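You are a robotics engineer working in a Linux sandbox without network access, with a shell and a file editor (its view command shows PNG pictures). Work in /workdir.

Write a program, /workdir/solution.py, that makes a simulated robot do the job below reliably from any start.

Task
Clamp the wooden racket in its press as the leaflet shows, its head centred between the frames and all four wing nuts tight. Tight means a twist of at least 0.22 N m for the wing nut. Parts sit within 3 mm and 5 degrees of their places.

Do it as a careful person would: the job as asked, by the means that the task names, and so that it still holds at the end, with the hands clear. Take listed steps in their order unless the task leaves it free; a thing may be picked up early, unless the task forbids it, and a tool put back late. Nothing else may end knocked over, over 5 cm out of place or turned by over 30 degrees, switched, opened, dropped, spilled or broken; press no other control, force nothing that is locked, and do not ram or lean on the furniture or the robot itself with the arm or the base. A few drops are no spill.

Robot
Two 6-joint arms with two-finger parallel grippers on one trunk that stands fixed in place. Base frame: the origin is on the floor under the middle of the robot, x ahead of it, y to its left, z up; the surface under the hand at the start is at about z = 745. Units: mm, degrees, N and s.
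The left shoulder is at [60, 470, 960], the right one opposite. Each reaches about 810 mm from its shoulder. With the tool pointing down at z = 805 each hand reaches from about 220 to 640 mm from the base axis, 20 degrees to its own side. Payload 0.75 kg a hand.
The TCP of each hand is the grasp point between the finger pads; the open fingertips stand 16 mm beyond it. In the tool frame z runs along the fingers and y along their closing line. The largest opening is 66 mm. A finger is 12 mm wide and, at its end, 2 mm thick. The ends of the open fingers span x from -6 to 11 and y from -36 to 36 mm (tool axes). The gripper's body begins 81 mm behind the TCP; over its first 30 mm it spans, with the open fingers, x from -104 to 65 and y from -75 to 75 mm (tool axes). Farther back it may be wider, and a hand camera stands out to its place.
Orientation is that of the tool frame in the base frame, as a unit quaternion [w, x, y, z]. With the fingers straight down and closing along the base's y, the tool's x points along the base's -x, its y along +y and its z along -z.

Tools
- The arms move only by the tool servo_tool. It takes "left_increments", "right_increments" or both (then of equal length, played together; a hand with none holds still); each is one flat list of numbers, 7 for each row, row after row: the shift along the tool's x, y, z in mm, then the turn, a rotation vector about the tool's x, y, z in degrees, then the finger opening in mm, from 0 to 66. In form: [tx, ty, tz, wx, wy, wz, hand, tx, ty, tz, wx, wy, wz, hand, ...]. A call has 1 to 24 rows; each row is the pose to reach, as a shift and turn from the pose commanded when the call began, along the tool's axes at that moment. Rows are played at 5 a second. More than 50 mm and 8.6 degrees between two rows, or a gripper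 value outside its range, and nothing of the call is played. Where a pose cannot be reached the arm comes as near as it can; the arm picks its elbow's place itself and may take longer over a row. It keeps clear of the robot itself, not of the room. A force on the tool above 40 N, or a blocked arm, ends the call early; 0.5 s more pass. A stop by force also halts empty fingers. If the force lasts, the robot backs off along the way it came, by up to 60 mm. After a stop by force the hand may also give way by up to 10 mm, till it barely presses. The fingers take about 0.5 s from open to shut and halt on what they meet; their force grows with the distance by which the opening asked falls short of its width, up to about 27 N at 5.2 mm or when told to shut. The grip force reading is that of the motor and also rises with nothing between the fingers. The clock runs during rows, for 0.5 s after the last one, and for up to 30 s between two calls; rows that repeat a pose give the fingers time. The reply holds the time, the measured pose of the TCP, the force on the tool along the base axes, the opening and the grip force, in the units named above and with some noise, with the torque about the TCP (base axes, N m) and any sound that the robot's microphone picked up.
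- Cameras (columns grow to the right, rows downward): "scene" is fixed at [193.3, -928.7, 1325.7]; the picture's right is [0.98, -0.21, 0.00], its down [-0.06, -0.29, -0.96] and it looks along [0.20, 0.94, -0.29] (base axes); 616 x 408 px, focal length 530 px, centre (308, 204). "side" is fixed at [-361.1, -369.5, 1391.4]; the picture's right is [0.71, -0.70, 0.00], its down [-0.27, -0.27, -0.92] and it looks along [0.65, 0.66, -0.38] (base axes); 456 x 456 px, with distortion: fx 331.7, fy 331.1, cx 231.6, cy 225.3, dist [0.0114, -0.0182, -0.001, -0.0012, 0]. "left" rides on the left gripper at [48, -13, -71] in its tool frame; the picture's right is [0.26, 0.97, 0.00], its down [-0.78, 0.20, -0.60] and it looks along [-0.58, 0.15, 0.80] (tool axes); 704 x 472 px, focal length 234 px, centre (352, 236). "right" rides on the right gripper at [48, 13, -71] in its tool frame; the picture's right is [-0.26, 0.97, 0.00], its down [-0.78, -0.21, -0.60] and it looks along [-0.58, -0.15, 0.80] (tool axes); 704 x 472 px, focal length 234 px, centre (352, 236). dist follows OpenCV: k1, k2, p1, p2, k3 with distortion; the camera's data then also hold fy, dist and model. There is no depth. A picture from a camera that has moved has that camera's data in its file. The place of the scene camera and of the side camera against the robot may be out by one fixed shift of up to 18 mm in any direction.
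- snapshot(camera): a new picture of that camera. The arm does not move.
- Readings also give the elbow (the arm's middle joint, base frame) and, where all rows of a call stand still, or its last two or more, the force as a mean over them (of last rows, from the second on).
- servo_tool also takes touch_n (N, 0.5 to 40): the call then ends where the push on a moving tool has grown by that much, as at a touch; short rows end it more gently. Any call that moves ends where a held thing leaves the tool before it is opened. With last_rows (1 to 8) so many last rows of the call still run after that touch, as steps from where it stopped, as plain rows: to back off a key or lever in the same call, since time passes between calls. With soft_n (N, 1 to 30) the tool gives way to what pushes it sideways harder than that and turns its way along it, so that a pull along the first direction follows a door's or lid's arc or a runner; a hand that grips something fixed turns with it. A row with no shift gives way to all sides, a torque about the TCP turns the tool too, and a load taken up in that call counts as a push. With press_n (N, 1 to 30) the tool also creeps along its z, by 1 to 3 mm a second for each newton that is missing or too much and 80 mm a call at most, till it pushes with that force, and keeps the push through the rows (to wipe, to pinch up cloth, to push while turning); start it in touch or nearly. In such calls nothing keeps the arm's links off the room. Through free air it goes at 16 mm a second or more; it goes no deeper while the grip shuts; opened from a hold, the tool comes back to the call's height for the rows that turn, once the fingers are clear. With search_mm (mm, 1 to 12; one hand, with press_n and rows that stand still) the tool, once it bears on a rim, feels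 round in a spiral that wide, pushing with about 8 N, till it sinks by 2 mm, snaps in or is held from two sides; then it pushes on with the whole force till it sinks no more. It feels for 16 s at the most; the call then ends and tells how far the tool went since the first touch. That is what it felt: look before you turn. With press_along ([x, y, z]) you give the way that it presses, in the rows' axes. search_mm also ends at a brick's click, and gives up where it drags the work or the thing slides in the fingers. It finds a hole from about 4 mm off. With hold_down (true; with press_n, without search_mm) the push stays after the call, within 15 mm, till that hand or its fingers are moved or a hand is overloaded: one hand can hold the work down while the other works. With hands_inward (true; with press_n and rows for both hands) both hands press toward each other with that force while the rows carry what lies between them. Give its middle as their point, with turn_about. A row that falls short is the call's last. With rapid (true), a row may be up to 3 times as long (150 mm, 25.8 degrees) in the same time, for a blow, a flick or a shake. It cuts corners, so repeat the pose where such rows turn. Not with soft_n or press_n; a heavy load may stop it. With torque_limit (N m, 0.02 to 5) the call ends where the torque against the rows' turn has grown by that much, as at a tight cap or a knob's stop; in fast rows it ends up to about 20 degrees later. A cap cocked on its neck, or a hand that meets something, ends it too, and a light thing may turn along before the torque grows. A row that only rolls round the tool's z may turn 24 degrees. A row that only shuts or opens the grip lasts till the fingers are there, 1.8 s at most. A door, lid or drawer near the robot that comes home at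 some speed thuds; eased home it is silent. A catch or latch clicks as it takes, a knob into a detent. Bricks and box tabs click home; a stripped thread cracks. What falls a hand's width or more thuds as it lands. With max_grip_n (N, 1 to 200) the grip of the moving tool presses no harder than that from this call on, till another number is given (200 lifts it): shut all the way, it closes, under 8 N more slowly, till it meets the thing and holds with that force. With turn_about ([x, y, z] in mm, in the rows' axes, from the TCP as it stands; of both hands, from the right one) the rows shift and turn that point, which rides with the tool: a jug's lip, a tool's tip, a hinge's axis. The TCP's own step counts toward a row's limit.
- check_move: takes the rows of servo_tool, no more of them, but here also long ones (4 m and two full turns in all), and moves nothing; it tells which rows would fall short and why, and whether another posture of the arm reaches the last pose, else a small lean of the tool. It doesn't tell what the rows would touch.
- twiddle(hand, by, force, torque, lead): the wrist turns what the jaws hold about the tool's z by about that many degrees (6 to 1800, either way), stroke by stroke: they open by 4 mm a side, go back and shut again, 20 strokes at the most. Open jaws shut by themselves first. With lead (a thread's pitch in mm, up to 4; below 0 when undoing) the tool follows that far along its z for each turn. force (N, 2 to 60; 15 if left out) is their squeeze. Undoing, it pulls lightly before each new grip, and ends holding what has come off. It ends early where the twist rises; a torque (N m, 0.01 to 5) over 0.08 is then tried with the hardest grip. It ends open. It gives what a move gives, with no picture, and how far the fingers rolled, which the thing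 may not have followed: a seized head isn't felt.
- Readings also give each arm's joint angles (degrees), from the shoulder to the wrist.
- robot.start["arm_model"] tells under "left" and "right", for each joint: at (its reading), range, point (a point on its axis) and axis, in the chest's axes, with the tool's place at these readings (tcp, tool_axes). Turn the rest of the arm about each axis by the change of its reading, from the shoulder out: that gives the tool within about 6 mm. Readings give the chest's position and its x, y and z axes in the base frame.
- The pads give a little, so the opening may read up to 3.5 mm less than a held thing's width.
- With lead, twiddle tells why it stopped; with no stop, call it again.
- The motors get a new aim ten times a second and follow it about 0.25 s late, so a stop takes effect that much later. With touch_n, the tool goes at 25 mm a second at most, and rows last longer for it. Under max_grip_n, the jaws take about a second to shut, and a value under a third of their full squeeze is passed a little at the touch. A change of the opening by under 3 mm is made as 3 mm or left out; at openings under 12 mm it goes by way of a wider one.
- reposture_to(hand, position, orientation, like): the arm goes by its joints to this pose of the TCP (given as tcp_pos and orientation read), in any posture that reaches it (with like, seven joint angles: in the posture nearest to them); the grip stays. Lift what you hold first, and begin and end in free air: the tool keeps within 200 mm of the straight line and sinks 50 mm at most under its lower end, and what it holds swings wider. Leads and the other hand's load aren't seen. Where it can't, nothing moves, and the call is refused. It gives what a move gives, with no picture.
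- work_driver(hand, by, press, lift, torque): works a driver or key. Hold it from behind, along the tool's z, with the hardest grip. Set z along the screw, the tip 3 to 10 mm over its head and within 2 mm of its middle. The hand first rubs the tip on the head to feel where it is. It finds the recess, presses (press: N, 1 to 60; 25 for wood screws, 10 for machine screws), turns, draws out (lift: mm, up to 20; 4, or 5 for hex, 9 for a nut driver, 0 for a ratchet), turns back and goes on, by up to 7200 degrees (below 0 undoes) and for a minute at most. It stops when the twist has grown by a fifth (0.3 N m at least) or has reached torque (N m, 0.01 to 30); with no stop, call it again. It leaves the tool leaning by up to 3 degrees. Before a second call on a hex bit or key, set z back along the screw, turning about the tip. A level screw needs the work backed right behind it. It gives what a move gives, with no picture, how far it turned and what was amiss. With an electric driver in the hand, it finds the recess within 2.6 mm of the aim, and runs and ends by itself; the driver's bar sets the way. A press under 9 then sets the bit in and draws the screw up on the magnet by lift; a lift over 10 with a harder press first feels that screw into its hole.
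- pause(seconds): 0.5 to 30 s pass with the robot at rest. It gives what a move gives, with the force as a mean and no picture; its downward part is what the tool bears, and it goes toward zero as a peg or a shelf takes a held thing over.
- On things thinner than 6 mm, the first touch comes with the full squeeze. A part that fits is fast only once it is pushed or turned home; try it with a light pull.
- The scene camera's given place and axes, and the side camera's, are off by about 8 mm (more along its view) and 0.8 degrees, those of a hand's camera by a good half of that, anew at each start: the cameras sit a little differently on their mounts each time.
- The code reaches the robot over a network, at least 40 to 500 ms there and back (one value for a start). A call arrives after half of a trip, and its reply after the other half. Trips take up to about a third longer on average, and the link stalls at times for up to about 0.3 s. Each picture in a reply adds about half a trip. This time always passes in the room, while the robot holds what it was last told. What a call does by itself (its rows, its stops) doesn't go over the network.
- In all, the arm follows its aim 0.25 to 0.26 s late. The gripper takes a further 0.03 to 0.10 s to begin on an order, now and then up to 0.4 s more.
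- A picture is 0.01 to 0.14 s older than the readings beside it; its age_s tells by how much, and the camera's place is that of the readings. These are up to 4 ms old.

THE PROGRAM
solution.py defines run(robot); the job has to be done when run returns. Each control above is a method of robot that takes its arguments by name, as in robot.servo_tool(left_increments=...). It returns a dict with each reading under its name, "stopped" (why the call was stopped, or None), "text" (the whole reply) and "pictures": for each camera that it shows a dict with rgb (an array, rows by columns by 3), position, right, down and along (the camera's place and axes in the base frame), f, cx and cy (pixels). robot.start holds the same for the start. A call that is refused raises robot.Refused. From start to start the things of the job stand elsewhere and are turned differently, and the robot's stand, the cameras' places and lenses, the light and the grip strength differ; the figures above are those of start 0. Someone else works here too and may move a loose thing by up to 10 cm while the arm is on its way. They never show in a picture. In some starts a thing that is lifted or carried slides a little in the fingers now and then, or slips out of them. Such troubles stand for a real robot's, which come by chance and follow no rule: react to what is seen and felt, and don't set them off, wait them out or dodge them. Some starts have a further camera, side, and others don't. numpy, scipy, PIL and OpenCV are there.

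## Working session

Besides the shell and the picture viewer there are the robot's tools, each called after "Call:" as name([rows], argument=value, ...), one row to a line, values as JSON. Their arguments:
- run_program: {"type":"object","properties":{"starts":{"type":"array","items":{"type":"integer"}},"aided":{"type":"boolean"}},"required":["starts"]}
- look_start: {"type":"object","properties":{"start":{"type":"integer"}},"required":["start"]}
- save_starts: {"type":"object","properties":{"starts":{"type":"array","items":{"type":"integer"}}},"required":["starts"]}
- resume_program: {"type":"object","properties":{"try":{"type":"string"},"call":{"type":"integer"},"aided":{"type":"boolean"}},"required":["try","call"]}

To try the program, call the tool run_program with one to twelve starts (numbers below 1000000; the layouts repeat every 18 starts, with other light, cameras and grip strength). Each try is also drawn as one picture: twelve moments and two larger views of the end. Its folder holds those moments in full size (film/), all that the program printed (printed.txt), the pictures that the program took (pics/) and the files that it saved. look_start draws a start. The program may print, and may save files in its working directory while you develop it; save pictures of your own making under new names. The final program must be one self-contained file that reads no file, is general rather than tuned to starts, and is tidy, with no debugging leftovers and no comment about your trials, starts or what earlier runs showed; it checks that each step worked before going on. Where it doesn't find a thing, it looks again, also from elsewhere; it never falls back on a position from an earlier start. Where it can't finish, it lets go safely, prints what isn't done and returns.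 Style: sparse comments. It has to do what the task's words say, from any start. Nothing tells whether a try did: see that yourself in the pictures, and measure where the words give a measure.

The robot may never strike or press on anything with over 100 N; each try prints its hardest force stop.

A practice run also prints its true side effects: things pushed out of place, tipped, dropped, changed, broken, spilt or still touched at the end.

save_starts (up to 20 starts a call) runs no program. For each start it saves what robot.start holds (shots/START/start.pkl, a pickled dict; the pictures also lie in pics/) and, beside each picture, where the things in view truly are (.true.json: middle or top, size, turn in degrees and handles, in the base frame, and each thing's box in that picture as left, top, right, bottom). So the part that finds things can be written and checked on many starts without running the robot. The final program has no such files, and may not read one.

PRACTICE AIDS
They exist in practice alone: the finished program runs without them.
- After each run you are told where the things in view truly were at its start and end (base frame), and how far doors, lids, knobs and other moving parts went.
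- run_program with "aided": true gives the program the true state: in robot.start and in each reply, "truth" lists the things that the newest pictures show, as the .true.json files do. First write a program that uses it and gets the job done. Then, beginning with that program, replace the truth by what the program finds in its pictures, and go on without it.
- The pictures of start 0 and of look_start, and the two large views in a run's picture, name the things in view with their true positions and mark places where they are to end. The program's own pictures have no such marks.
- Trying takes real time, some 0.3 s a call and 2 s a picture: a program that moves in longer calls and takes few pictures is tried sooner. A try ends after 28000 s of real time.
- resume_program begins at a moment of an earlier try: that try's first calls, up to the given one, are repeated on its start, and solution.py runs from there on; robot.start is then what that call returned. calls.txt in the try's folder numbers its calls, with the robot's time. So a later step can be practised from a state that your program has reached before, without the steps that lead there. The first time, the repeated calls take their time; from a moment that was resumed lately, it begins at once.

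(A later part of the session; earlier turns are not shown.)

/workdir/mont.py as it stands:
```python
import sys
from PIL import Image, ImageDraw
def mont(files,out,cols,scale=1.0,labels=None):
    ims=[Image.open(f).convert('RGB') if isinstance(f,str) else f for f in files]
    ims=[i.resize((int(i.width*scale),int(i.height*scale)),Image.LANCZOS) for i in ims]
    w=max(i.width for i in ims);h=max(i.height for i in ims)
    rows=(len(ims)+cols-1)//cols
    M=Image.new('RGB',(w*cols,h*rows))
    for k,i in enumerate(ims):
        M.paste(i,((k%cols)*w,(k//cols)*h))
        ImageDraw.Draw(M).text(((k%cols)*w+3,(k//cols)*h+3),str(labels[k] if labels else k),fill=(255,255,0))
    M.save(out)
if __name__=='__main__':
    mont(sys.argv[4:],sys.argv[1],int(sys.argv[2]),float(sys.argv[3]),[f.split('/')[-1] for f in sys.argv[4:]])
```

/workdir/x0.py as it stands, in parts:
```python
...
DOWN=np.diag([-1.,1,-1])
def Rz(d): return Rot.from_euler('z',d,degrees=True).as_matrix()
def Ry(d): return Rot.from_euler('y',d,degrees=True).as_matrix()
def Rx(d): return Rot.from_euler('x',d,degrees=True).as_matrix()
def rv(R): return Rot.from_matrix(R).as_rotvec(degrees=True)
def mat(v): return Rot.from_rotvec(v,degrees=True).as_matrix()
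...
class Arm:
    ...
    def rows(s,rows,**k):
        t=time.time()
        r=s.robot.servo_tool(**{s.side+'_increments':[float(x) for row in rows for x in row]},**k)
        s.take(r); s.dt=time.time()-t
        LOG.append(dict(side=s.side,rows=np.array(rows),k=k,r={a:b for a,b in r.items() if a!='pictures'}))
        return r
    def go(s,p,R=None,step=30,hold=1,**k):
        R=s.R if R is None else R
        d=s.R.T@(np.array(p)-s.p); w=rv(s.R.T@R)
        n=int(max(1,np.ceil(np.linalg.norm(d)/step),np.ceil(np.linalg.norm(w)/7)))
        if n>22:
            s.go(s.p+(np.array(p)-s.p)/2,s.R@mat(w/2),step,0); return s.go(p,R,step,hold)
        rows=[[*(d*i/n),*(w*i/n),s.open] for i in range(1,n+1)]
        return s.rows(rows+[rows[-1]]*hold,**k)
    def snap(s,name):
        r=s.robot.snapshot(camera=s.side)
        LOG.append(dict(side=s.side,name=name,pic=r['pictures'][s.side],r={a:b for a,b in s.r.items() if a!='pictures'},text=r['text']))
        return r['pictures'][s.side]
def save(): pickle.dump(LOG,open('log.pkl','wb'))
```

View /workdir/v/a.png

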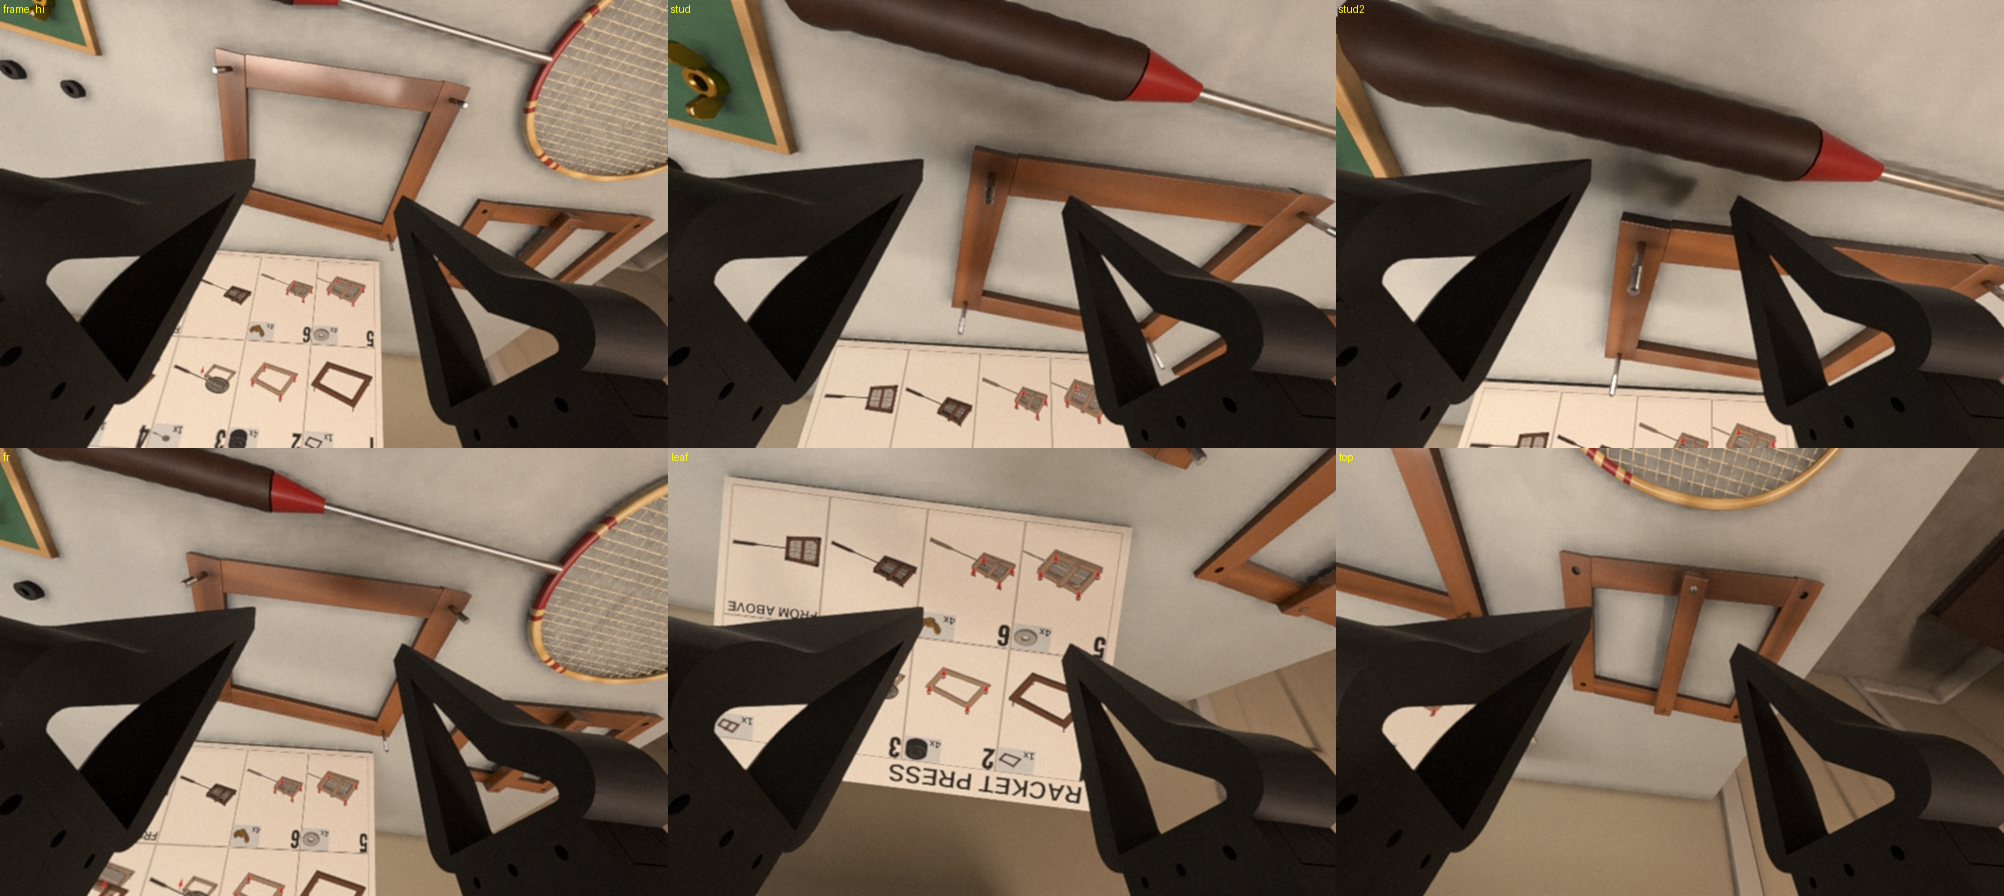

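View /workdir/v/b.png

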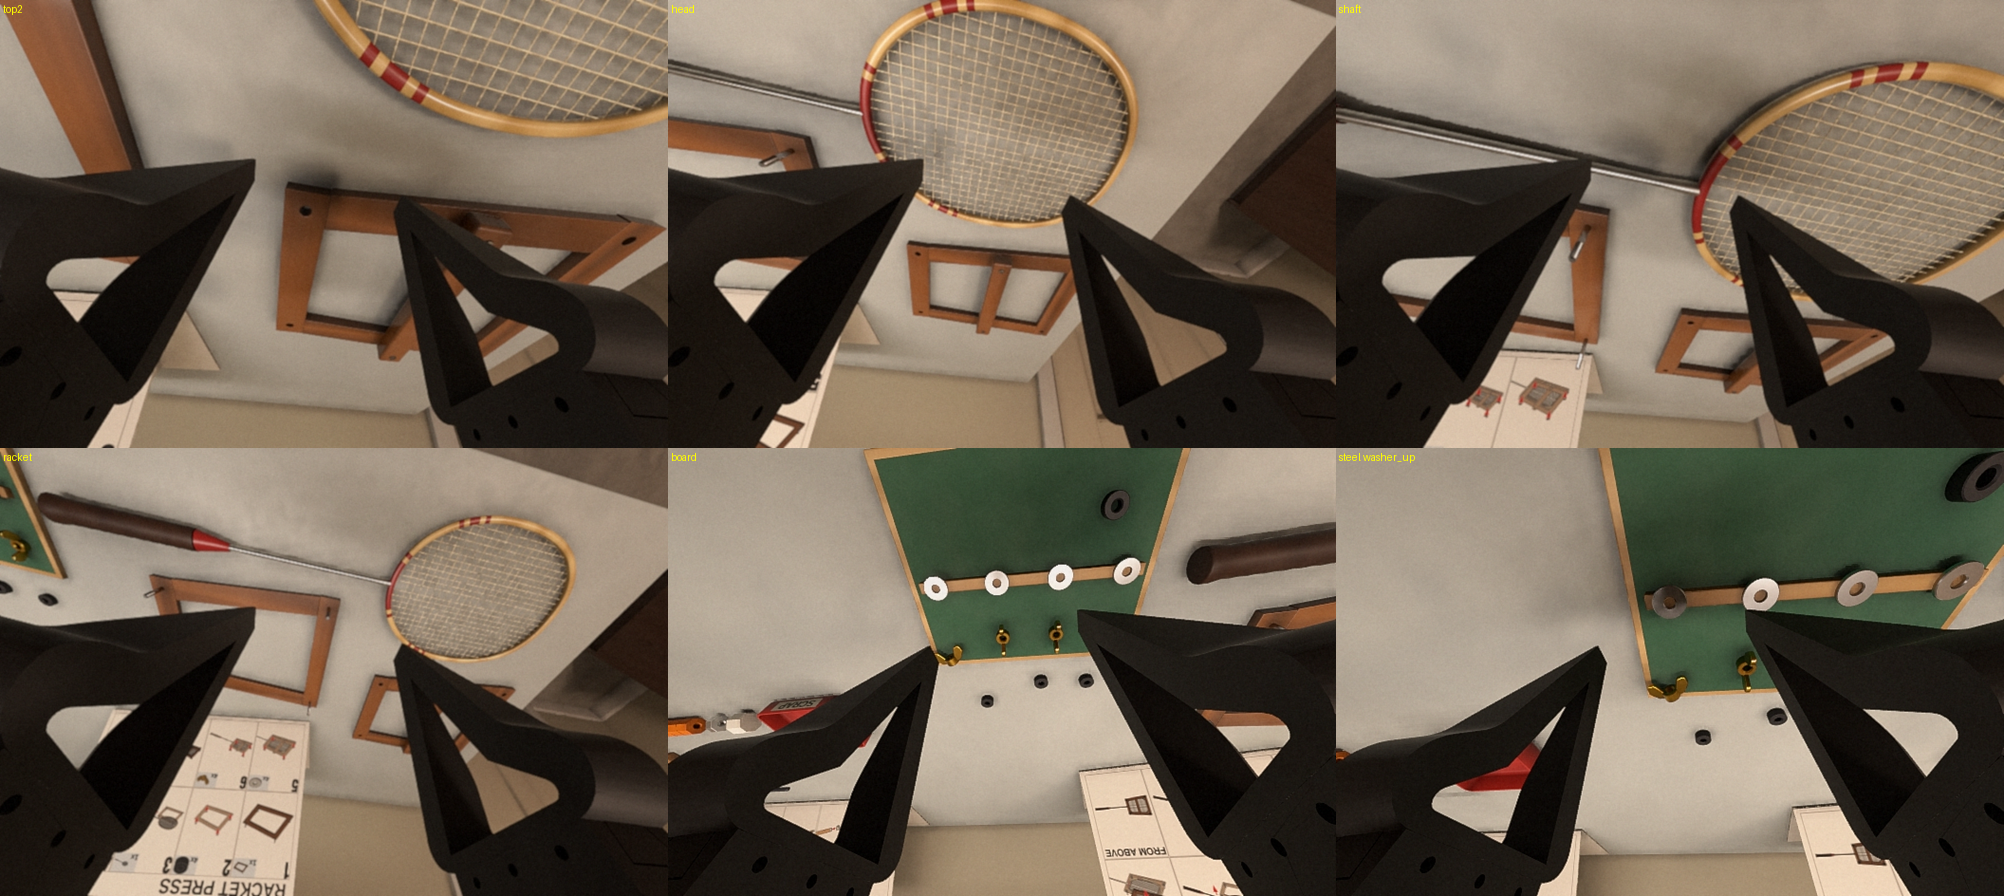

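View /workdir/v/c.png

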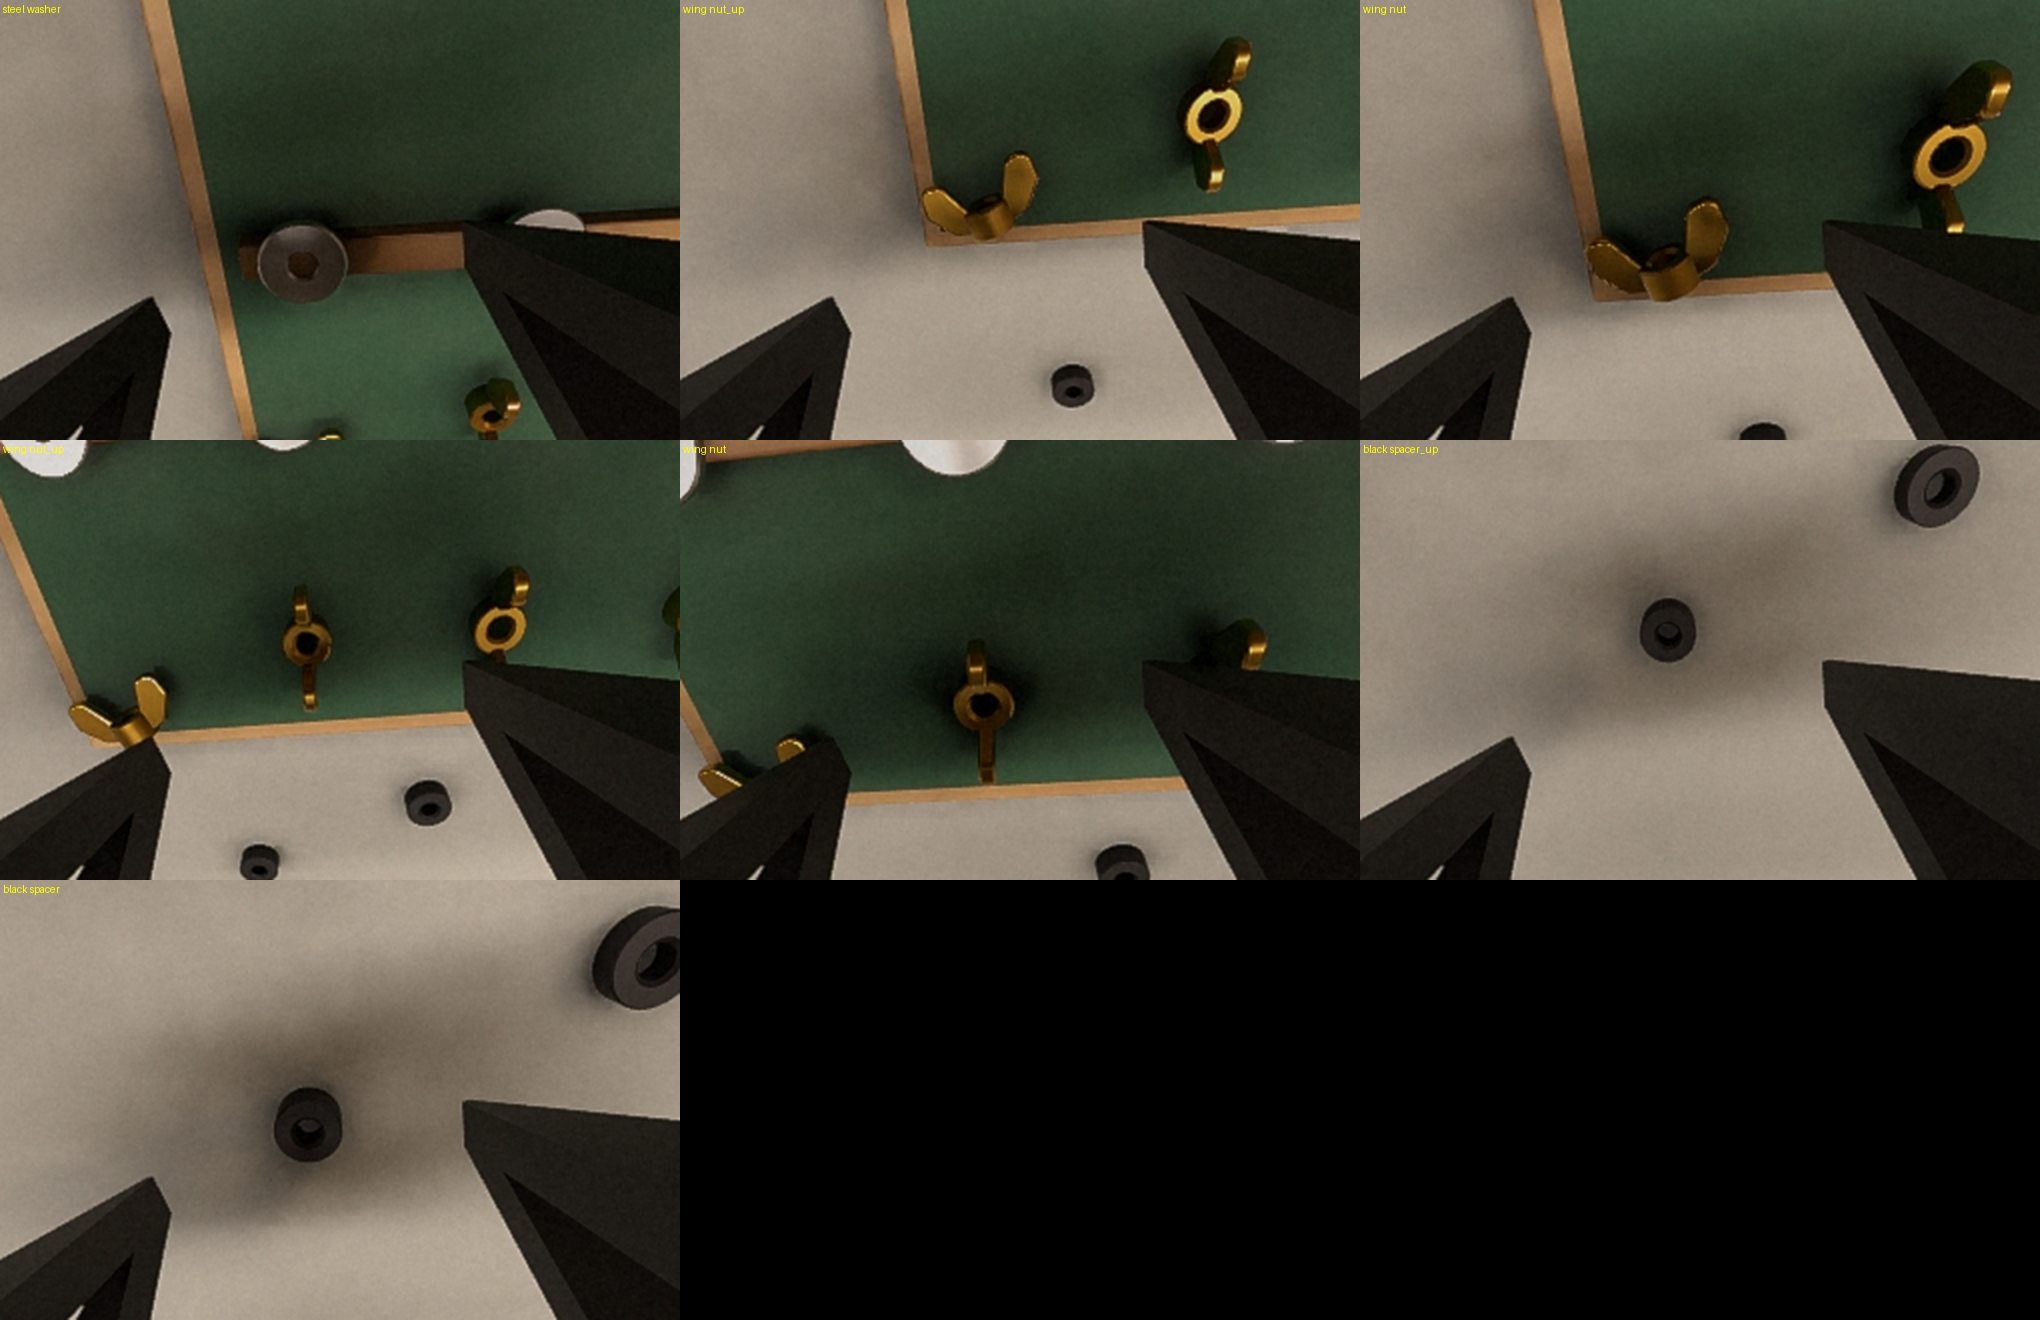

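```bash
cd /workdir
cat > an0.py <<'E'
import pickle,numpy as np,sys
from x0 import *
from scipy.optimize import least_squares
st=pickle.load(open('shots/0/start.pkl','rb'))
LG=pickle.load(open('runs/003_start0/log.pkl','rb'))
def pose(r,side):
    q=r[side+'_orientation']; return np.array(r[side+'_tcp_pos'],float),Rot.from_quat([q[1],q[2],q[3],q[0]]).as_matrix()
J=[0,1,3,4,5,6]
def fk(m,q):
    p=np.array(m['tcp']);R=np.array(m['tool_axes']).T
    for k in range(5,-1,-1):
        j=J[k];a=np.array(m['axis'][j]);a=a/np.linalg.norm(a);c=np.array(m['point'][j])
        Q=mat(a*(q[k]-m['at'][j])); p=c+Q@(p-c);R=Q@R
    return p+[0,0,960],R
def ik(m,p,R,q0):
    f=lambda q:np.r_[fk(m,q)[0]-p,5*rv(fk(m,q)[1]@R.T)]
    return least_squares(f,q0).x
if __name__=='__main__':
  for side in ('left','right'):
    m=st['arm_model'][side]
    pc,Rc=pose(st,side); ql=np.array(m['at'])[J]
    for e in LG:
        if e['side']!=side or 'rows' not in e: continue
        row=e['rows'][-1]; pc=pc+Rc@row[:3]; Rc=Rc@mat(row[3:6])
        p,R=pose(e['r'],side); q=np.array(e['r'][side+'_joint angles'])[J]
        qm=ik(m,p,R,q); qc=ik(m,pc,Rc,q)
        print(side[0],(fk(m,q)[0]-p).round(1),(pc-p).round(1),'dq',(qm-ql).round(1),'err',(qc-qm),e['r'][side+'_force']); ql=qm
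E
python3 an0.py | cut -c1-170
```

```text
l [ 0.1 -0.1 -0.1] [ 3.9 -2.  -0.6] dq [-19.4  14.4   4.4   0.1 -19.1 -19.1] err [ 0.14  0.56 -0.73 -0.16 -0.27 -0.05] [-3.7, 1.5, -0.4]
l [-0.1 -0.  -0.2] [ 2.4 -1.7 -0.5] dq [-0.   0.9 -1.3  0.1  0.  -0.5] err [ 0.31  0.18 -0.18 -0.46 -0.57  0.41] [-4.0, 0.9, -0.3]
l [-0.2  0.2 -0.2] [ 0.3  1.6 -1.2] dq [ 15.2  14.    3.9  -0.8 -18.1  15.6] err [-0.14 -0.19  0.62 -0.12 -0.78  0.05] [-2.7, 2.9, 0.9]
l [-0.2 -0.3 -0.1] [-0.7  2.9  3.1] dq [-0.2  0.   0.9  0.6 -0.7 -0.5] err [-0.17 -0.92  0.98 -0.2  -0.5   0.16] [2.7, -2.3, -0.3]
l [-0.3 -0.1 -0.3] [-2.8  3.1 -4.3] dq [ 1.9 -0.   8.  -0.1 -8.9  2.2] err [-0.04  0.12  0.83 -0.18 -0.57  0.19] [0.6, 0.0, 1.2]
l [-0.1 -0.2 -0.1] [-2.4  1.4 -2.7] dq [-0.1  1.   0.2  0.1 -0.3 -0.2] err [ 0.13  0.08  0.53 -0.27 -0.31  0.31] [-1.4, 0.9, 1.1]
l [ 0.2 -0.1  0.1] [2.6 0.8 6.8] dq [-14.4 -17.4   4.6  -0.1  13.9 -14.5] err [-0.11 -0.83 -0.22 -0.32  0.05  0.15] [2.9, -0.7, -2.1]
l [ 0.3  0.2 -0.1] [4.4 1.  8.7] dq [-0.2 -0.7 -0.5  0.   0.3 -0.2] err [-0.22 -0.9  -0.52 -0.34  0.06  0.16] [1.5, 0.4, -2.5]
l [0.1 0.3 0.3] [1.6 1.5 2.9] dq [ -6.2  24.9 -49.8  -7.1  -0.3  -4. ] err [ 0.04 -0.08 -0.23 -0.75 -0.11  0.26] [-5.5, 1.1, -1.6]
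l [-0.1  0.3  0. ] [-0.9  0.2 -1.7] dq [ 0.1  0.7 -0.  -0.7 -0.2  0.4] err [ 0.17 -0.15  0.62 -0.63 -0.36  0.22] [0.4, -0.8, 1.1]
l [0.3 0.5 0.5] [0.6 2.9 3.3] dq [-37.   -8.1  17.5   8.2  15.3 -39.3] err [ 0.11 -0.23 -0.25 -1.   -0.08  0.14] [-5.8, -1.4, -1.4]
l [ 0.2  0.3 -0. ] [0.2 2.5 3.3] dq [-0.   0.4 -1.2 -0.5  0.8  0.1] err [ 0.12 -0.6   0.39 -0.98 -0.71  0.03] [-4.5, -1.7, -0.4]
l [-0.3  0.1  0.2] [-1.   4.   0.6] dq [  8.8   1.8  19.4  -0.3 -22.3   8.5] err [-0.17 -0.07  0.01 -0.94  0.06  0.39] [0.6, 0.3, 2.3]
l [0.3 0.2 0.6] [0.7 5.  3.3] dq [-0.   0.4  0.1  0.4  0.6 -0.2] err [-0.23 -0.26 -0.26 -0.98  0.15  0.7 ] [-2.9, -0.8, 0.9]
l [-0.1 -0.1  0.2] [-2.5  2.   7.1] dq [-16.6 -28.6  26.3   0.    2.5 -15.9] err [-0.05 -1.56  0.53 -0.89 -0.11  0.45] [3.3, 2.4, -1.7]
l [-0.3 -0.2 -0.1] [-1.4  2.5  6.4] dq [-0.2 -1.3  0.8  0.1 -0.  -0.4] err [ 0.1  -1.36  0.38 -1.13 -0.28  0.48] [3.3, 1.6, -0.9]
l [ 0.  -0.2 -0.1] [-3.3  1.4 -3.2] dq [ 25.7   3.1  14.2  -1.  -18.2  25.9] err [ 0.3   0.13  0.75 -1.4  -0.74  1.53] [0.2, 0.2, 1.6]
l [-0.2 -0.2  0.2] [-3.2  1.3 -3. ] dq [ 0.4  0.8  0.6  0.5 -1.   0.9] err [ 0.17  0.34  0.36 -1.06 -0.1   0.58] [0.7, 0.3, 1.9]
l [ 0.2 -0.3  0.3] [0.3 0.1 5. ] dq [  9.6 -17.2 -17.9   0.2  36.8   8.5] err [ 0.3  -0.55 -0.42 -0.5   0.39  0.36] [0.7, -0.5, -1.6]
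l [ 0.1 -0.   0.5] [-0.4  1.2  5.6] dq [-0.1 -0.4 -1.2  0.2  0.9 -0.1] err [ 0.15 -1.07  0.02 -0.57 -0.1   0.55] [-0.6, 0.3, -2.8]
r [-0.   0.1 -0.1] [-0.5 -3.3 -7.2] dq [ -1.2   1.8  21.8  -0.  -25.2  -1. ] err [-0.18  0.17  1.11  0.01 -0.71 -0.18] [-0.5, 0.6, 1.0]
r [-0.3  0.5 -0.3] [-0.3 -2.  -6. ] dq [-0.3  0.   1.6  0.1 -1.  -0.4] err [-0.07  0.34  0.59 -0.09 -0.42  0.07] [-0.3, 0.8, 1.2]
r [-0.2 -0.2  0.3] [ 1.4 -0.2  6.4] dq [ -5.1  -1.3  19.3   0.  -16.4  -5.1] err [-0.04 -1.18  0.68 -0.27 -0.63  0.21] [3.8, 3.8, -0.9]
r [ 0.6  0.1 -0. ] [1.8 0.5 5.5] dq [ 0.1 -2.1  0.8 -0.3 -0.7  0.4] err [-0.1  -0.74  0.11 -0.06 -0.18 -0.07] [2.8, 3.3, -1.1]
r [-0.1 -0.1 -0.1] [-0.3 -2.3 -6.5] dq [-0.   2.1  0.5  0.2 -3.8 -0.2] err [-0.14  0.8   0.01 -0.05 -0.07 -0.12] [0.7, 0.4, 1.6]
r [-0.   0.1 -0.5] [ 1.  -1.2 -4.4] dq [-0.1  1.8 -0.1  0.2  0.4 -0.1] err [-0.12  0.55 -0.01 -0.19 -0.36 -0.01] [-2.2, -1.5, 0.6]
r [ 0.  -0.3 -0.2] [ 2.4 -0.4 -1.7] dq [ -7.4   4.4 -14.9  -0.    9.7  -7.1] err [-0.11  0.69 -0.92 -0.3   0.62 -0.21] [-4.0, -3.0, 1.1]
r [ 0.4 -0.1  0.5] [ 2.1 -1.5 -2.4] dq [ 0.1  0.4 -1.5 -0.1  1.5 -0.3] err [-0.18  0.47 -0.37 -0.29  0.12 -0.06] [-3.7, -3.4, 0.1]
r [ 0.1 -0.1 -0.5] [-0.1 -4.1 -5. ] dq [-0.   2.7  0.9  0.  -4.1  0.3] err [-0.23  0.34  0.44 -0.33 -0.23 -0.19] [1.3, 0.3, 0.4]
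r [-0.  -0.2 -0.7] [ 0.5 -4.1 -2.7] dq [-0.  -0.   1.1  0.1 -0.8 -0.2] err [-0.24  0.24  0.12 -0.43  0.26 -0.15] [0.4, 0.3, 0.2]
r [0.2 0.2 0.2] [ 2.  -0.1 -4.4] dq [  6.1   3.2 -13.1  -0.2  10.2   6.1] err [-0.07  0.95 -0.92 -0.24  0.38  0.  ] [-3.9, -4.0, 0.6]
r [ 0.4 -0.3  0.2] [ 1.1  0.3 -3.4] dq [ 0.1  1.1 -1.6  0.   0.6  0.3] err [-0.    0.62 -0.49 -0.17  0.04 -0.07] [-3.2, -4.3, -0.1]
r [-0.2 -0.2 -0.1] [-0.8 -2.6 -3.7] dq [ 0.1  2.6  0.8  0.1 -4.   0.1] err [-0.07  0.17  0.43 -0.16 -0.11 -0.24] [0.1, 0.3, 1.2]
r [-0.  -0.2 -0.2] [ 0.4 -2.2  1.2] dq [ 0.  -0.   1.1  0.  -0.4 -0.2] err [-0.13 -0.28  0.29 -0.17  0.15 -0.18] [1.6, 1.4, -0.1]
r [-0.1 -0.3 -0.5] [ 1.9  0.5 -1.4] dq [-10.2  12.9 -32.8   0.   20.   -9.8] err [ 0.    0.51 -0.74 -0.21 -0.05 -0.33] [-6.5, -4.7, -0.5]
r [ 0.5 -0.   0.7] [ 1.2  0.8 -2. ] dq [-0.   0.4 -0.3  0.2 -0.8 -0.4] err [ 0.13  0.89 -1.38 -0.42  0.51 -0.08] [-6.8, -3.6, 0.3]
r [ 0.2  0.2 -0.1] [-0.3 -0.7 -7.9] dq [ 0.   1.4  2.   0.  -3.7  0.1] err [ 0.19  1.27 -1.01 -0.67  0.38  0.03] [0.3, 0.9, 0.7]
r [ 0.6 -0.1  0.3] [ 0.8 -0.6 -3.6] dq [ 0.2  1.3 -0.6 -0.3  0.6  0.3] err [ 0.1   0.37 -0.04 -0.58 -0.32 -0.17] [-6.7, -4.7, 1.2]
```

```bash
cd /workdir; cat x0.py > solution.py; cat >> solution.py <<'E'
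def run(robot):
    T={}
    for t in robot.start['truth']: T.setdefault(t['name'],[]).append(np.array(t['centre']))
    L=Arm(robot,'left'); Rr=Arm(robot,'right')
    F=T['studded press frame'][0]
    L.go([F[0]-80,F[1]-20,900],DOWN)
    for o in (66,40,22,14,0,66):
        L.open=o; L.rows([[0,0,0,0,0,0,o]]*3); L.snap('open%d'%o); print(o,L.r['left_opening'],L.r['left_grasp_force'])
    for ax in range(3):
        for sg,n in ((1,10),(-1,20),(1,10)):
            for i in range(n):
                row=[0]*6+[66]; row[ax]=sg*1.2
                L.rows([row])
                if i%5==4: L.snap('st%d'%ax)
    for i in range(4):
        L.rows([[0]*6+[66]]*5)
    for ax in (3,4,5):
        for sg,n in ((1,5),(-1,10),(1,5)):
            for i in range(n):
                row=[0]*6+[66]; row[ax]=sg*0.5
                L.rows([row])
                if i%5==4: L.snap('st%d'%ax)
    rng=np.random.default_rng(1)
    for i in range(24):
        p=np.array([F[0]-60,F[1],900])+rng.uniform(-1,1,3)*[70,90,50]
        L.go(p,Rz(rng.uniform(-80,80))@Rx(rng.uniform(-12,12))@Ry(rng.uniform(-12,12))@DOWN); L.snap('cal')
    L.go([350,400,1000],DOWN)
    B=T['fittings board'][0]
    for i in range(20):
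        p=np.array([B[0]-20,B[1]-40,880])+rng.uniform(-1,1,3)*[50,60,50]
        Rr.go(p,Rz(rng.uniform(-80,80))@Rx(rng.uniform(-12,12))@Ry(rng.uniform(-12,12))@DOWN); Rr.snap('cal')
    for o in (66,40,22,14,0,66):
        Rr.open=o; Rr.rows([[0,0,0,0,0,0,o]]*3); Rr.snap('open%d'%o); print(o,Rr.r['right_opening'],Rr.r['right_grasp_force'])
    save()
E
```

```text
(no output)
```

Call:
run_program(starts=[0,1,3], aided=true)

```text
start 0: the program ran to its end; ended at 283 s after 334 calls; force stops 0; side effects: none; picture: runs/004_start0/film.png
truly, at the start (base frame, mm): studded press frame middle [531.0, 320.0, 768.0], turned -90.0 degrees; wooden racket middle [381.0, 436.0, 756.0], turned -90.0 degrees; top press frame middle [630.0, 680.0, 759.0], turned -89.0 degrees; black spacer middle [511.0, 23.0, 750.0], turned -54.0 degrees; steel washer middle [376.0, 42.0, 763.0], turned 87.0 degrees; black spacer middle [328.0, 27.0, 759.0], turned 45.0 degrees; steel washer middle [372.0, -14.0, 763.0], turned 87.0 degrees; black spacer middle [505.0, -34.0, 750.0], turned -88.0 degrees; steel washer middle [369.0, -69.0, 763.0], turned 87.0 degrees; black spacer middle [532.0, -111.0, 750.0], turned -14.0 degrees; steel washer middle [366.0, -125.0, 763.0], turned 87.0 degrees; wing nut middle [433.0, 39.0, 764.0], turned 177.0 degrees; wing nut middle [430.0, -17.0, 764.0], turned 177.0 degrees; wing nut middle [427.0, -73.0, 764.0], turned 177.0 degrees; wing nut middle [443.0, -137.0, 761.0], turned -76.0 degrees; fittings board middle [371.0, -41.0, 753.0], turned -93.0 degrees
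truly, at the end (base frame, mm): studded press frame middle [531.0, 320.0, 768.0], turned -90.0 degrees; wooden racket middle [381.0, 436.0, 756.0], turned -90.0 degrees; top press frame middle [630.0, 680.0, 759.0], turned -89.0 degrees; black spacer middle [511.0, 23.0, 750.0], turned -54.0 degrees; steel washer middle [376.0, 42.0, 763.0], turned 87.0 degrees; black spacer middle [328.0, 27.0, 759.0], turned 45.0 degrees; steel washer middle [372.0, -14.0, 763.0], turned 87.0 degrees; black spacer middle [505.0, -34.0, 750.0], turned -88.0 degrees; steel washer middle [369.0, -69.0, 763.0], turned 87.0 degrees; black spacer middle [532.0, -111.0, 750.0], turned -14.0 degrees; steel washer middle [366.0, -125.0, 763.0], turned 87.0 degrees; wing nut middle [433.0, 39.0, 764.0], turned 177.0 degrees; wing nut middle [430.0, -17.0, 764.0], turned 177.0 degrees; wing nut middle [427.0, -73.0, 764.0], turned 177.0 degrees; wing nut middle [443.0, -137.0, 761.0], turned -76.0 degrees; fittings board middle [371.0, -41.0, 753.0], turned -93.0 degrees
66 66.0 0.0
40 40.0 0.0
22 22.0 0.0
14 14.0 0.1
0 0.0 20.9
66 66.0 0.1
66 66.0 0.0
40 40.0 0.1
22 22.0 0.0
14 14.0 0.0
0 0.0 21.3
66 65.9 0.1

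start 1: the program ran to its end; ended at 310 s after 334 calls; force stops 0; side effects: none; picture: runs/004_start1/film.png
truly, at the start (base frame, mm): studded press frame middle [535.0, 168.0, 768.0], turned -89.0 degrees; wooden racket middle [382.0, 280.0, 756.0], turned -89.0 degrees; top press frame middle [700.0, 502.0, 759.0], turned -101.0 degrees; black spacer middle [319.0, -149.0, 759.0], turned -166.0 degrees; steel washer middle [376.0, -111.0, 763.0], turned 90.0 degrees; black spacer middle [500.0, -238.0, 750.0], turned 159.0 degrees; steel washer middle [376.0, -167.0, 763.0], turned 90.0 degrees; black spacer middle [316.0, -223.0, 759.0], turned 90.0 degrees; steel washer middle [376.0, -223.0, 763.0], turned 90.0 degrees; black spacer middle [333.0, -286.0, 759.0], turned 111.0 degrees; steel washer middle [376.0, -279.0, 763.0], turned 90.0 degrees; wing nut middle [434.0, -111.0, 764.0], turned -180.0 degrees; wing nut middle [434.0, -167.0, 764.0], turned 180.0 degrees; wing nut middle [442.0, -215.0, 761.0], turned 171.0 degrees; wing nut middle [434.0, -279.0, 764.0], turned 180.0 degrees; fittings board middle [376.0, -195.0, 753.0], turned -90.0 degrees
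truly, at the end (base frame, mm): studded press frame middle [535.0, 168.0, 768.0], turned -89.0 degrees; wooden racket middle [382.0, 280.0, 756.0], turned -89.0 degrees; top press frame middle [700.0, 502.0, 759.0], turned -101.0 degrees; black spacer middle [319.0, -149.0, 759.0], turned -166.0 degrees; steel washer middle [376.0, -111.0, 763.0], turned 90.0 degrees; black spacer middle [500.0, -238.0, 750.0], turned 159.0 degrees; steel washer middle [376.0, -167.0, 763.0], turned 90.0 degrees; black spacer middle [316.0, -223.0, 759.0], turned 90.0 degrees; steel washer middle [376.0, -223.0, 763.0], turned 90.0 degrees; black spacer middle [333.0, -286.0, 759.0], turned 111.0 degrees; steel washer middle [376.0, -279.0, 763.0], turned 90.0 degrees; wing nut middle [434.0, -111.0, 764.0], turned -180.0 degrees; wing nut middle [434.0, -167.0, 764.0], turned 180.0 degrees; wing nut middle [442.0, -215.0, 761.0], turned 171.0 degrees; wing nut middle [434.0, -279.0, 764.0], turned 180.0 degrees; fittings board middle [376.0, -195.0, 753.0], turned -90.0 degrees
66 66.0 0.1
40 40.0 0.0
22 22.0 0.0
14 14.0 0.2
0 0.0 26.1
66 66.0 0.1
66 66.0 0.0
40 40.0 0.1
22 22.0 0.1
14 14.0 0.1
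0 0.0 25.8
66 66.0 0.1

start 3: the program ran to its end; ended at 438 s after 334 calls; force stops 0; side effects: none; picture: runs/004_start3/film.png
truly, at the start (base frame, mm): studded press frame middle [470.0, 164.0, 768.0], turned -91.0 degrees; wooden racket middle [322.0, 283.0, 756.0], turned -91.0 degrees; top press frame middle [601.0, 472.0, 759.0], turned -99.0 degrees; black spacer middle [285.0, -167.0, 759.0], turned -18.0 degrees; steel washer middle [331.0, -127.0, 763.0], turned 93.0 degrees; black spacer middle [426.0, -128.0, 759.0], turned 64.0 degrees; steel washer middle [334.0, -183.0, 763.0], turned 93.0 degrees; black spacer middle [281.0, -268.0, 759.0], turned 124.0 degrees; steel washer middle [337.0, -239.0, 763.0], turned 93.0 degrees; black spacer middle [477.0, -181.0, 750.0], turned 49.0 degrees; steel washer middle [340.0, -295.0, 763.0], turned 93.0 degrees; wing nut middle [389.0, -124.0, 764.0], turned -177.0 degrees; wing nut middle [392.0, -180.0, 764.0], turned -177.0 degrees; wing nut middle [395.0, -236.0, 764.0], turned -177.0 degrees; wing nut middle [398.0, -292.0, 764.0], turned -177.0 degrees; fittings board middle [336.0, -211.0, 753.0], turned -87.0 degrees
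truly, at the end (base frame, mm): studded press frame middle [470.0, 164.0, 768.0], turned -91.0 degrees; wooden racket middle [322.0, 283.0, 756.0], turned -91.0 degrees; top press frame middle [601.0, 472.0, 759.0], turned -99.0 degrees; black spacer middle [285.0, -167.0, 759.0], turned -18.0 degrees; steel washer middle [331.0, -127.0, 763.0], turned 93.0 degrees; black spacer middle [426.0, -128.0, 759.0], turned 64.0 degrees; steel washer middle [334.0, -183.0, 763.0], turned 93.0 degrees; black spacer middle [281.0, -268.0, 759.0], turned 124.0 degrees; steel washer middle [337.0, -239.0, 763.0], turned 93.0 degrees; black spacer middle [477.0, -181.0, 750.0], turned 49.0 degrees; steel washer middle [340.0, -295.0, 763.0], turned 93.0 degrees; wing nut middle [389.0, -124.0, 764.0], turned -177.0 degrees; wing nut middle [392.0, -180.0, 764.0], turned -177.0 degrees; wing nut middle [395.0, -236.0, 764.0], turned -177.0 degrees; wing nut middle [398.0, -292.0, 764.0], turned -177.0 degrees; fittings board middle [336.0, -211.0, 753.0], turned -87.0 degrees
66 65.9 0.0
40 40.1 0.0
22 22.0 0.1
14 14.1 0.1
0 0.0 18.4
66 65.7 0.0
66 65.9 0.0
40 40.1 0.1
22 22.0 0.0
14 14.1 0.1
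0 0.0 18.4
66 65.9 0.1
```

```bash
cd /workdir; ls runs
```

```text
002_start0
003_start0
004_start0
004_start1
004_start3
```

```bash
cd /workdir; cat > plot.py <<'E'
import numpy as np,cv2
def plot(series,w=400,h=260,title='',dots=False):
    im=np.full((h,w,3),255,np.uint8)
    X=np.concatenate([np.asarray(s[0],float) for s in series]);Y=np.concatenate([np.asarray(s[1],float) for s in series])
    x0,x1,y0,y1=X.min(),X.max()+1e-6,Y.min(),Y.max()+1e-6
    cols=[(200,0,0),(0,150,0),(0,0,220),(0,0,0),(200,120,0),(150,0,150)]
    f=lambda x,y:(int(40+(w-50)*(x-x0)/(x1-x0)),int(h-20-(h-40)*(y-y0)/(y1-y0)))
    if y0<0<y1: cv2.line(im,f(x0,0),f(x1,0),(200,200,200))
    for k,(x,y) in enumerate(series):
        P=[f(a,b) for a,b in zip(x,y)]
        if not dots:
            for a,b in zip(P,P[1:]): cv2.line(im,a,b,cols[k%6],1,cv2.LINE_AA)
        for a in P: cv2.circle(im,a,2 if dots else 1,cols[k%6],-1)
    for t,p in (('%.2f'%y1,(0,22)),('%.2f'%y0,(0,h-20)),('%.1f'%x0,(35,h-4)),('%.1f'%x1,(w-45,h-4)),(title,(w//3,12))):
        cv2.putText(im,t,p,0,0.4,(0,0,0),1,cv2.LINE_AA)
    return im
def grid(ims,cols,out):
    ims=list(ims)
    while len(ims)%cols: ims.append(ims[0]*0)
    cv2.imwrite(out,np.vstack([np.hstack(ims[i:i+cols]) for i in range(0,len(ims),cols)])[:,:,::-1])
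E
cat > an1.py <<'E'
from an0 import *
from plot import *
ims=[]
for s in (0,3):
    st=pickle.load(open(f'shots/{s}/start.pkl','rb')); LG=pickle.load(open(f'runs/004_start{s}/log.pkl','rb'))
    side='left';m=st['arm_model'][side]
    pc,Rc=pose(st,side); Rc=DOWN.copy()
    QM=[];QC=[];PM=[];PC=[]
    for e in LG:
        if e['side']!=side or 'rows' not in e: continue
        row=e['rows'][-1]; pc=pc+Rc@row[:3]; Rc=Rc@mat(row[3:6])
        p,R=pose(e['r'],side); q=np.array(e['r'][side+'_joint angles'])[J]
        QM.append(ik(m,p,R,q)); QC.append(ik(m,pc,Rc,q)); PM.append(p);PC.append(pc)
    QM,QC,PM,PC=map(np.array,(QM,QC,PM,PC))
    n=slice(0,192)
    for j in range(6):
        t=np.arange(192)
        ims.append(plot([(t,QC[n,j]),(t,QM[n,j])],600,220,title=f's{s} j{j}'))
    print((QC-QM)[192:].mean(0),(QC-QM)[192:].std(0))
grid(ims,3,'v/a.png')
E
python3 an1.py
```

```text
[-0.02 -0.5   0.22 -0.11 -0.72  0.15] [0.14 0.61 0.34 0.22 0.26 0.29]
[ 0.02 -0.55  0.63 -0.14 -1.23  0.28] [0.16 0.62 0.39 0.24 0.32 0.3 ]
```

View /workdir/v/a.png

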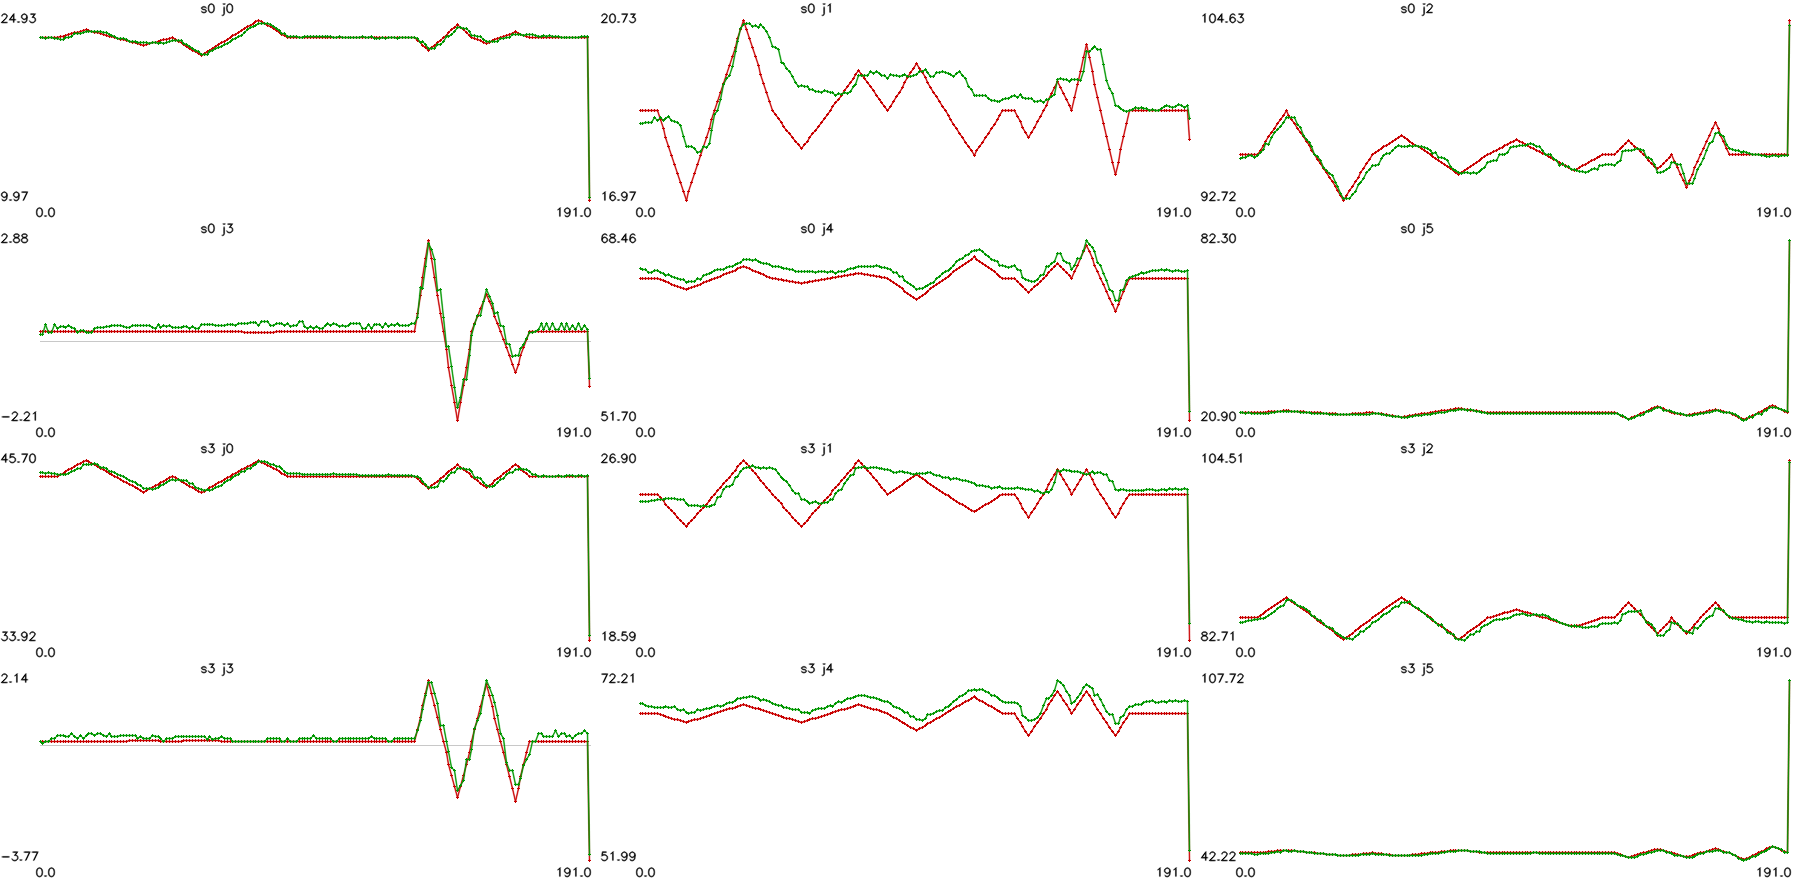

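```bash
cd /workdir; cat > an1.py <<'E'
from an0 import *
from plot import *
ims=[]
for s in (0,1,3):
    st=pickle.load(open(f'shots/{s}/start.pkl','rb')); LG=pickle.load(open(f'runs/004_start{s}/log.pkl','rb'))
    side='left';m=st['arm_model'][side]
    pc,Rc=pose(st,side); Rc=DOWN.copy()
    QM=[];QC=[];PM=[];PC=[];F=[]
    for e in LG:
        if e['side']!=side or 'rows' not in e: continue
        row=e['rows'][-1]; pc=pc+Rc@row[:3]; Rc=Rc@mat(row[3:6])
        p,R=pose(e['r'],side); q=np.array(e['r'][side+'_joint angles'])[J]
        QM.append(ik(m,p,R,q)); QC.append(ik(m,pc,Rc,q)); PM.append(p);PC.append(pc);F.append(e['r']['left_force'])
    QM,QC,PM,PC,F=map(np.array,(QM,QC,PM,PC,F))
    n=slice(0,191)
    for j in (0,1,2,4):
        ims.append(plot([(QC[n,j],(QC-QM)[n,j])],450,260,title=f's{s} j{j} err vs cmd'))
    print('still',PM[:7].std(0),PM[127:131].std(0),PM[171:191].std(0)); print(PM[127:131])
    pics=[e for e in LG if 'pic' in e][:6]
    print(np.array([e['pic']['position'] for e in pics]).std(0),np.array([e['pic']['along'] for e in pics]).std(0)*57)
grid(ims,4,'v/a.png')
E
python3 an1.py
```

```text
still [0.2  0.28 0.48] [0.11 0.04 0.19] [0.43 0.28 0.58]
[[451.9 298.3 901.7]
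 [451.8 298.4 901.4]
 [451.6 298.4 901.2]
 [451.7 298.4 901.3]]
[0.1  0.39 0.46] [0.06 0.12 0.05]
still [0.25 0.56 0.1 ] [0.04 0.   0.  ] [0.25 0.12 0.32]
[[454.6 146.8 897.9]
 [454.5 146.8 897.9]
 [454.5 146.8 897.9]
 [454.5 146.8 897.9]]
[0.17 0.12 0.15] [0.05 0.2  0.01]
still [0.25 0.27 0.97] [0.   0.04 0.07] [0.27 0.39 0.72]
[[389.9 143.1 901. ]
 [389.9 143.1 900.9]
 [389.9 143.1 900.9]
 [389.9 143.2 900.8]]
[0.14 0.27 0.69] [0.07 0.03 0.05]
```

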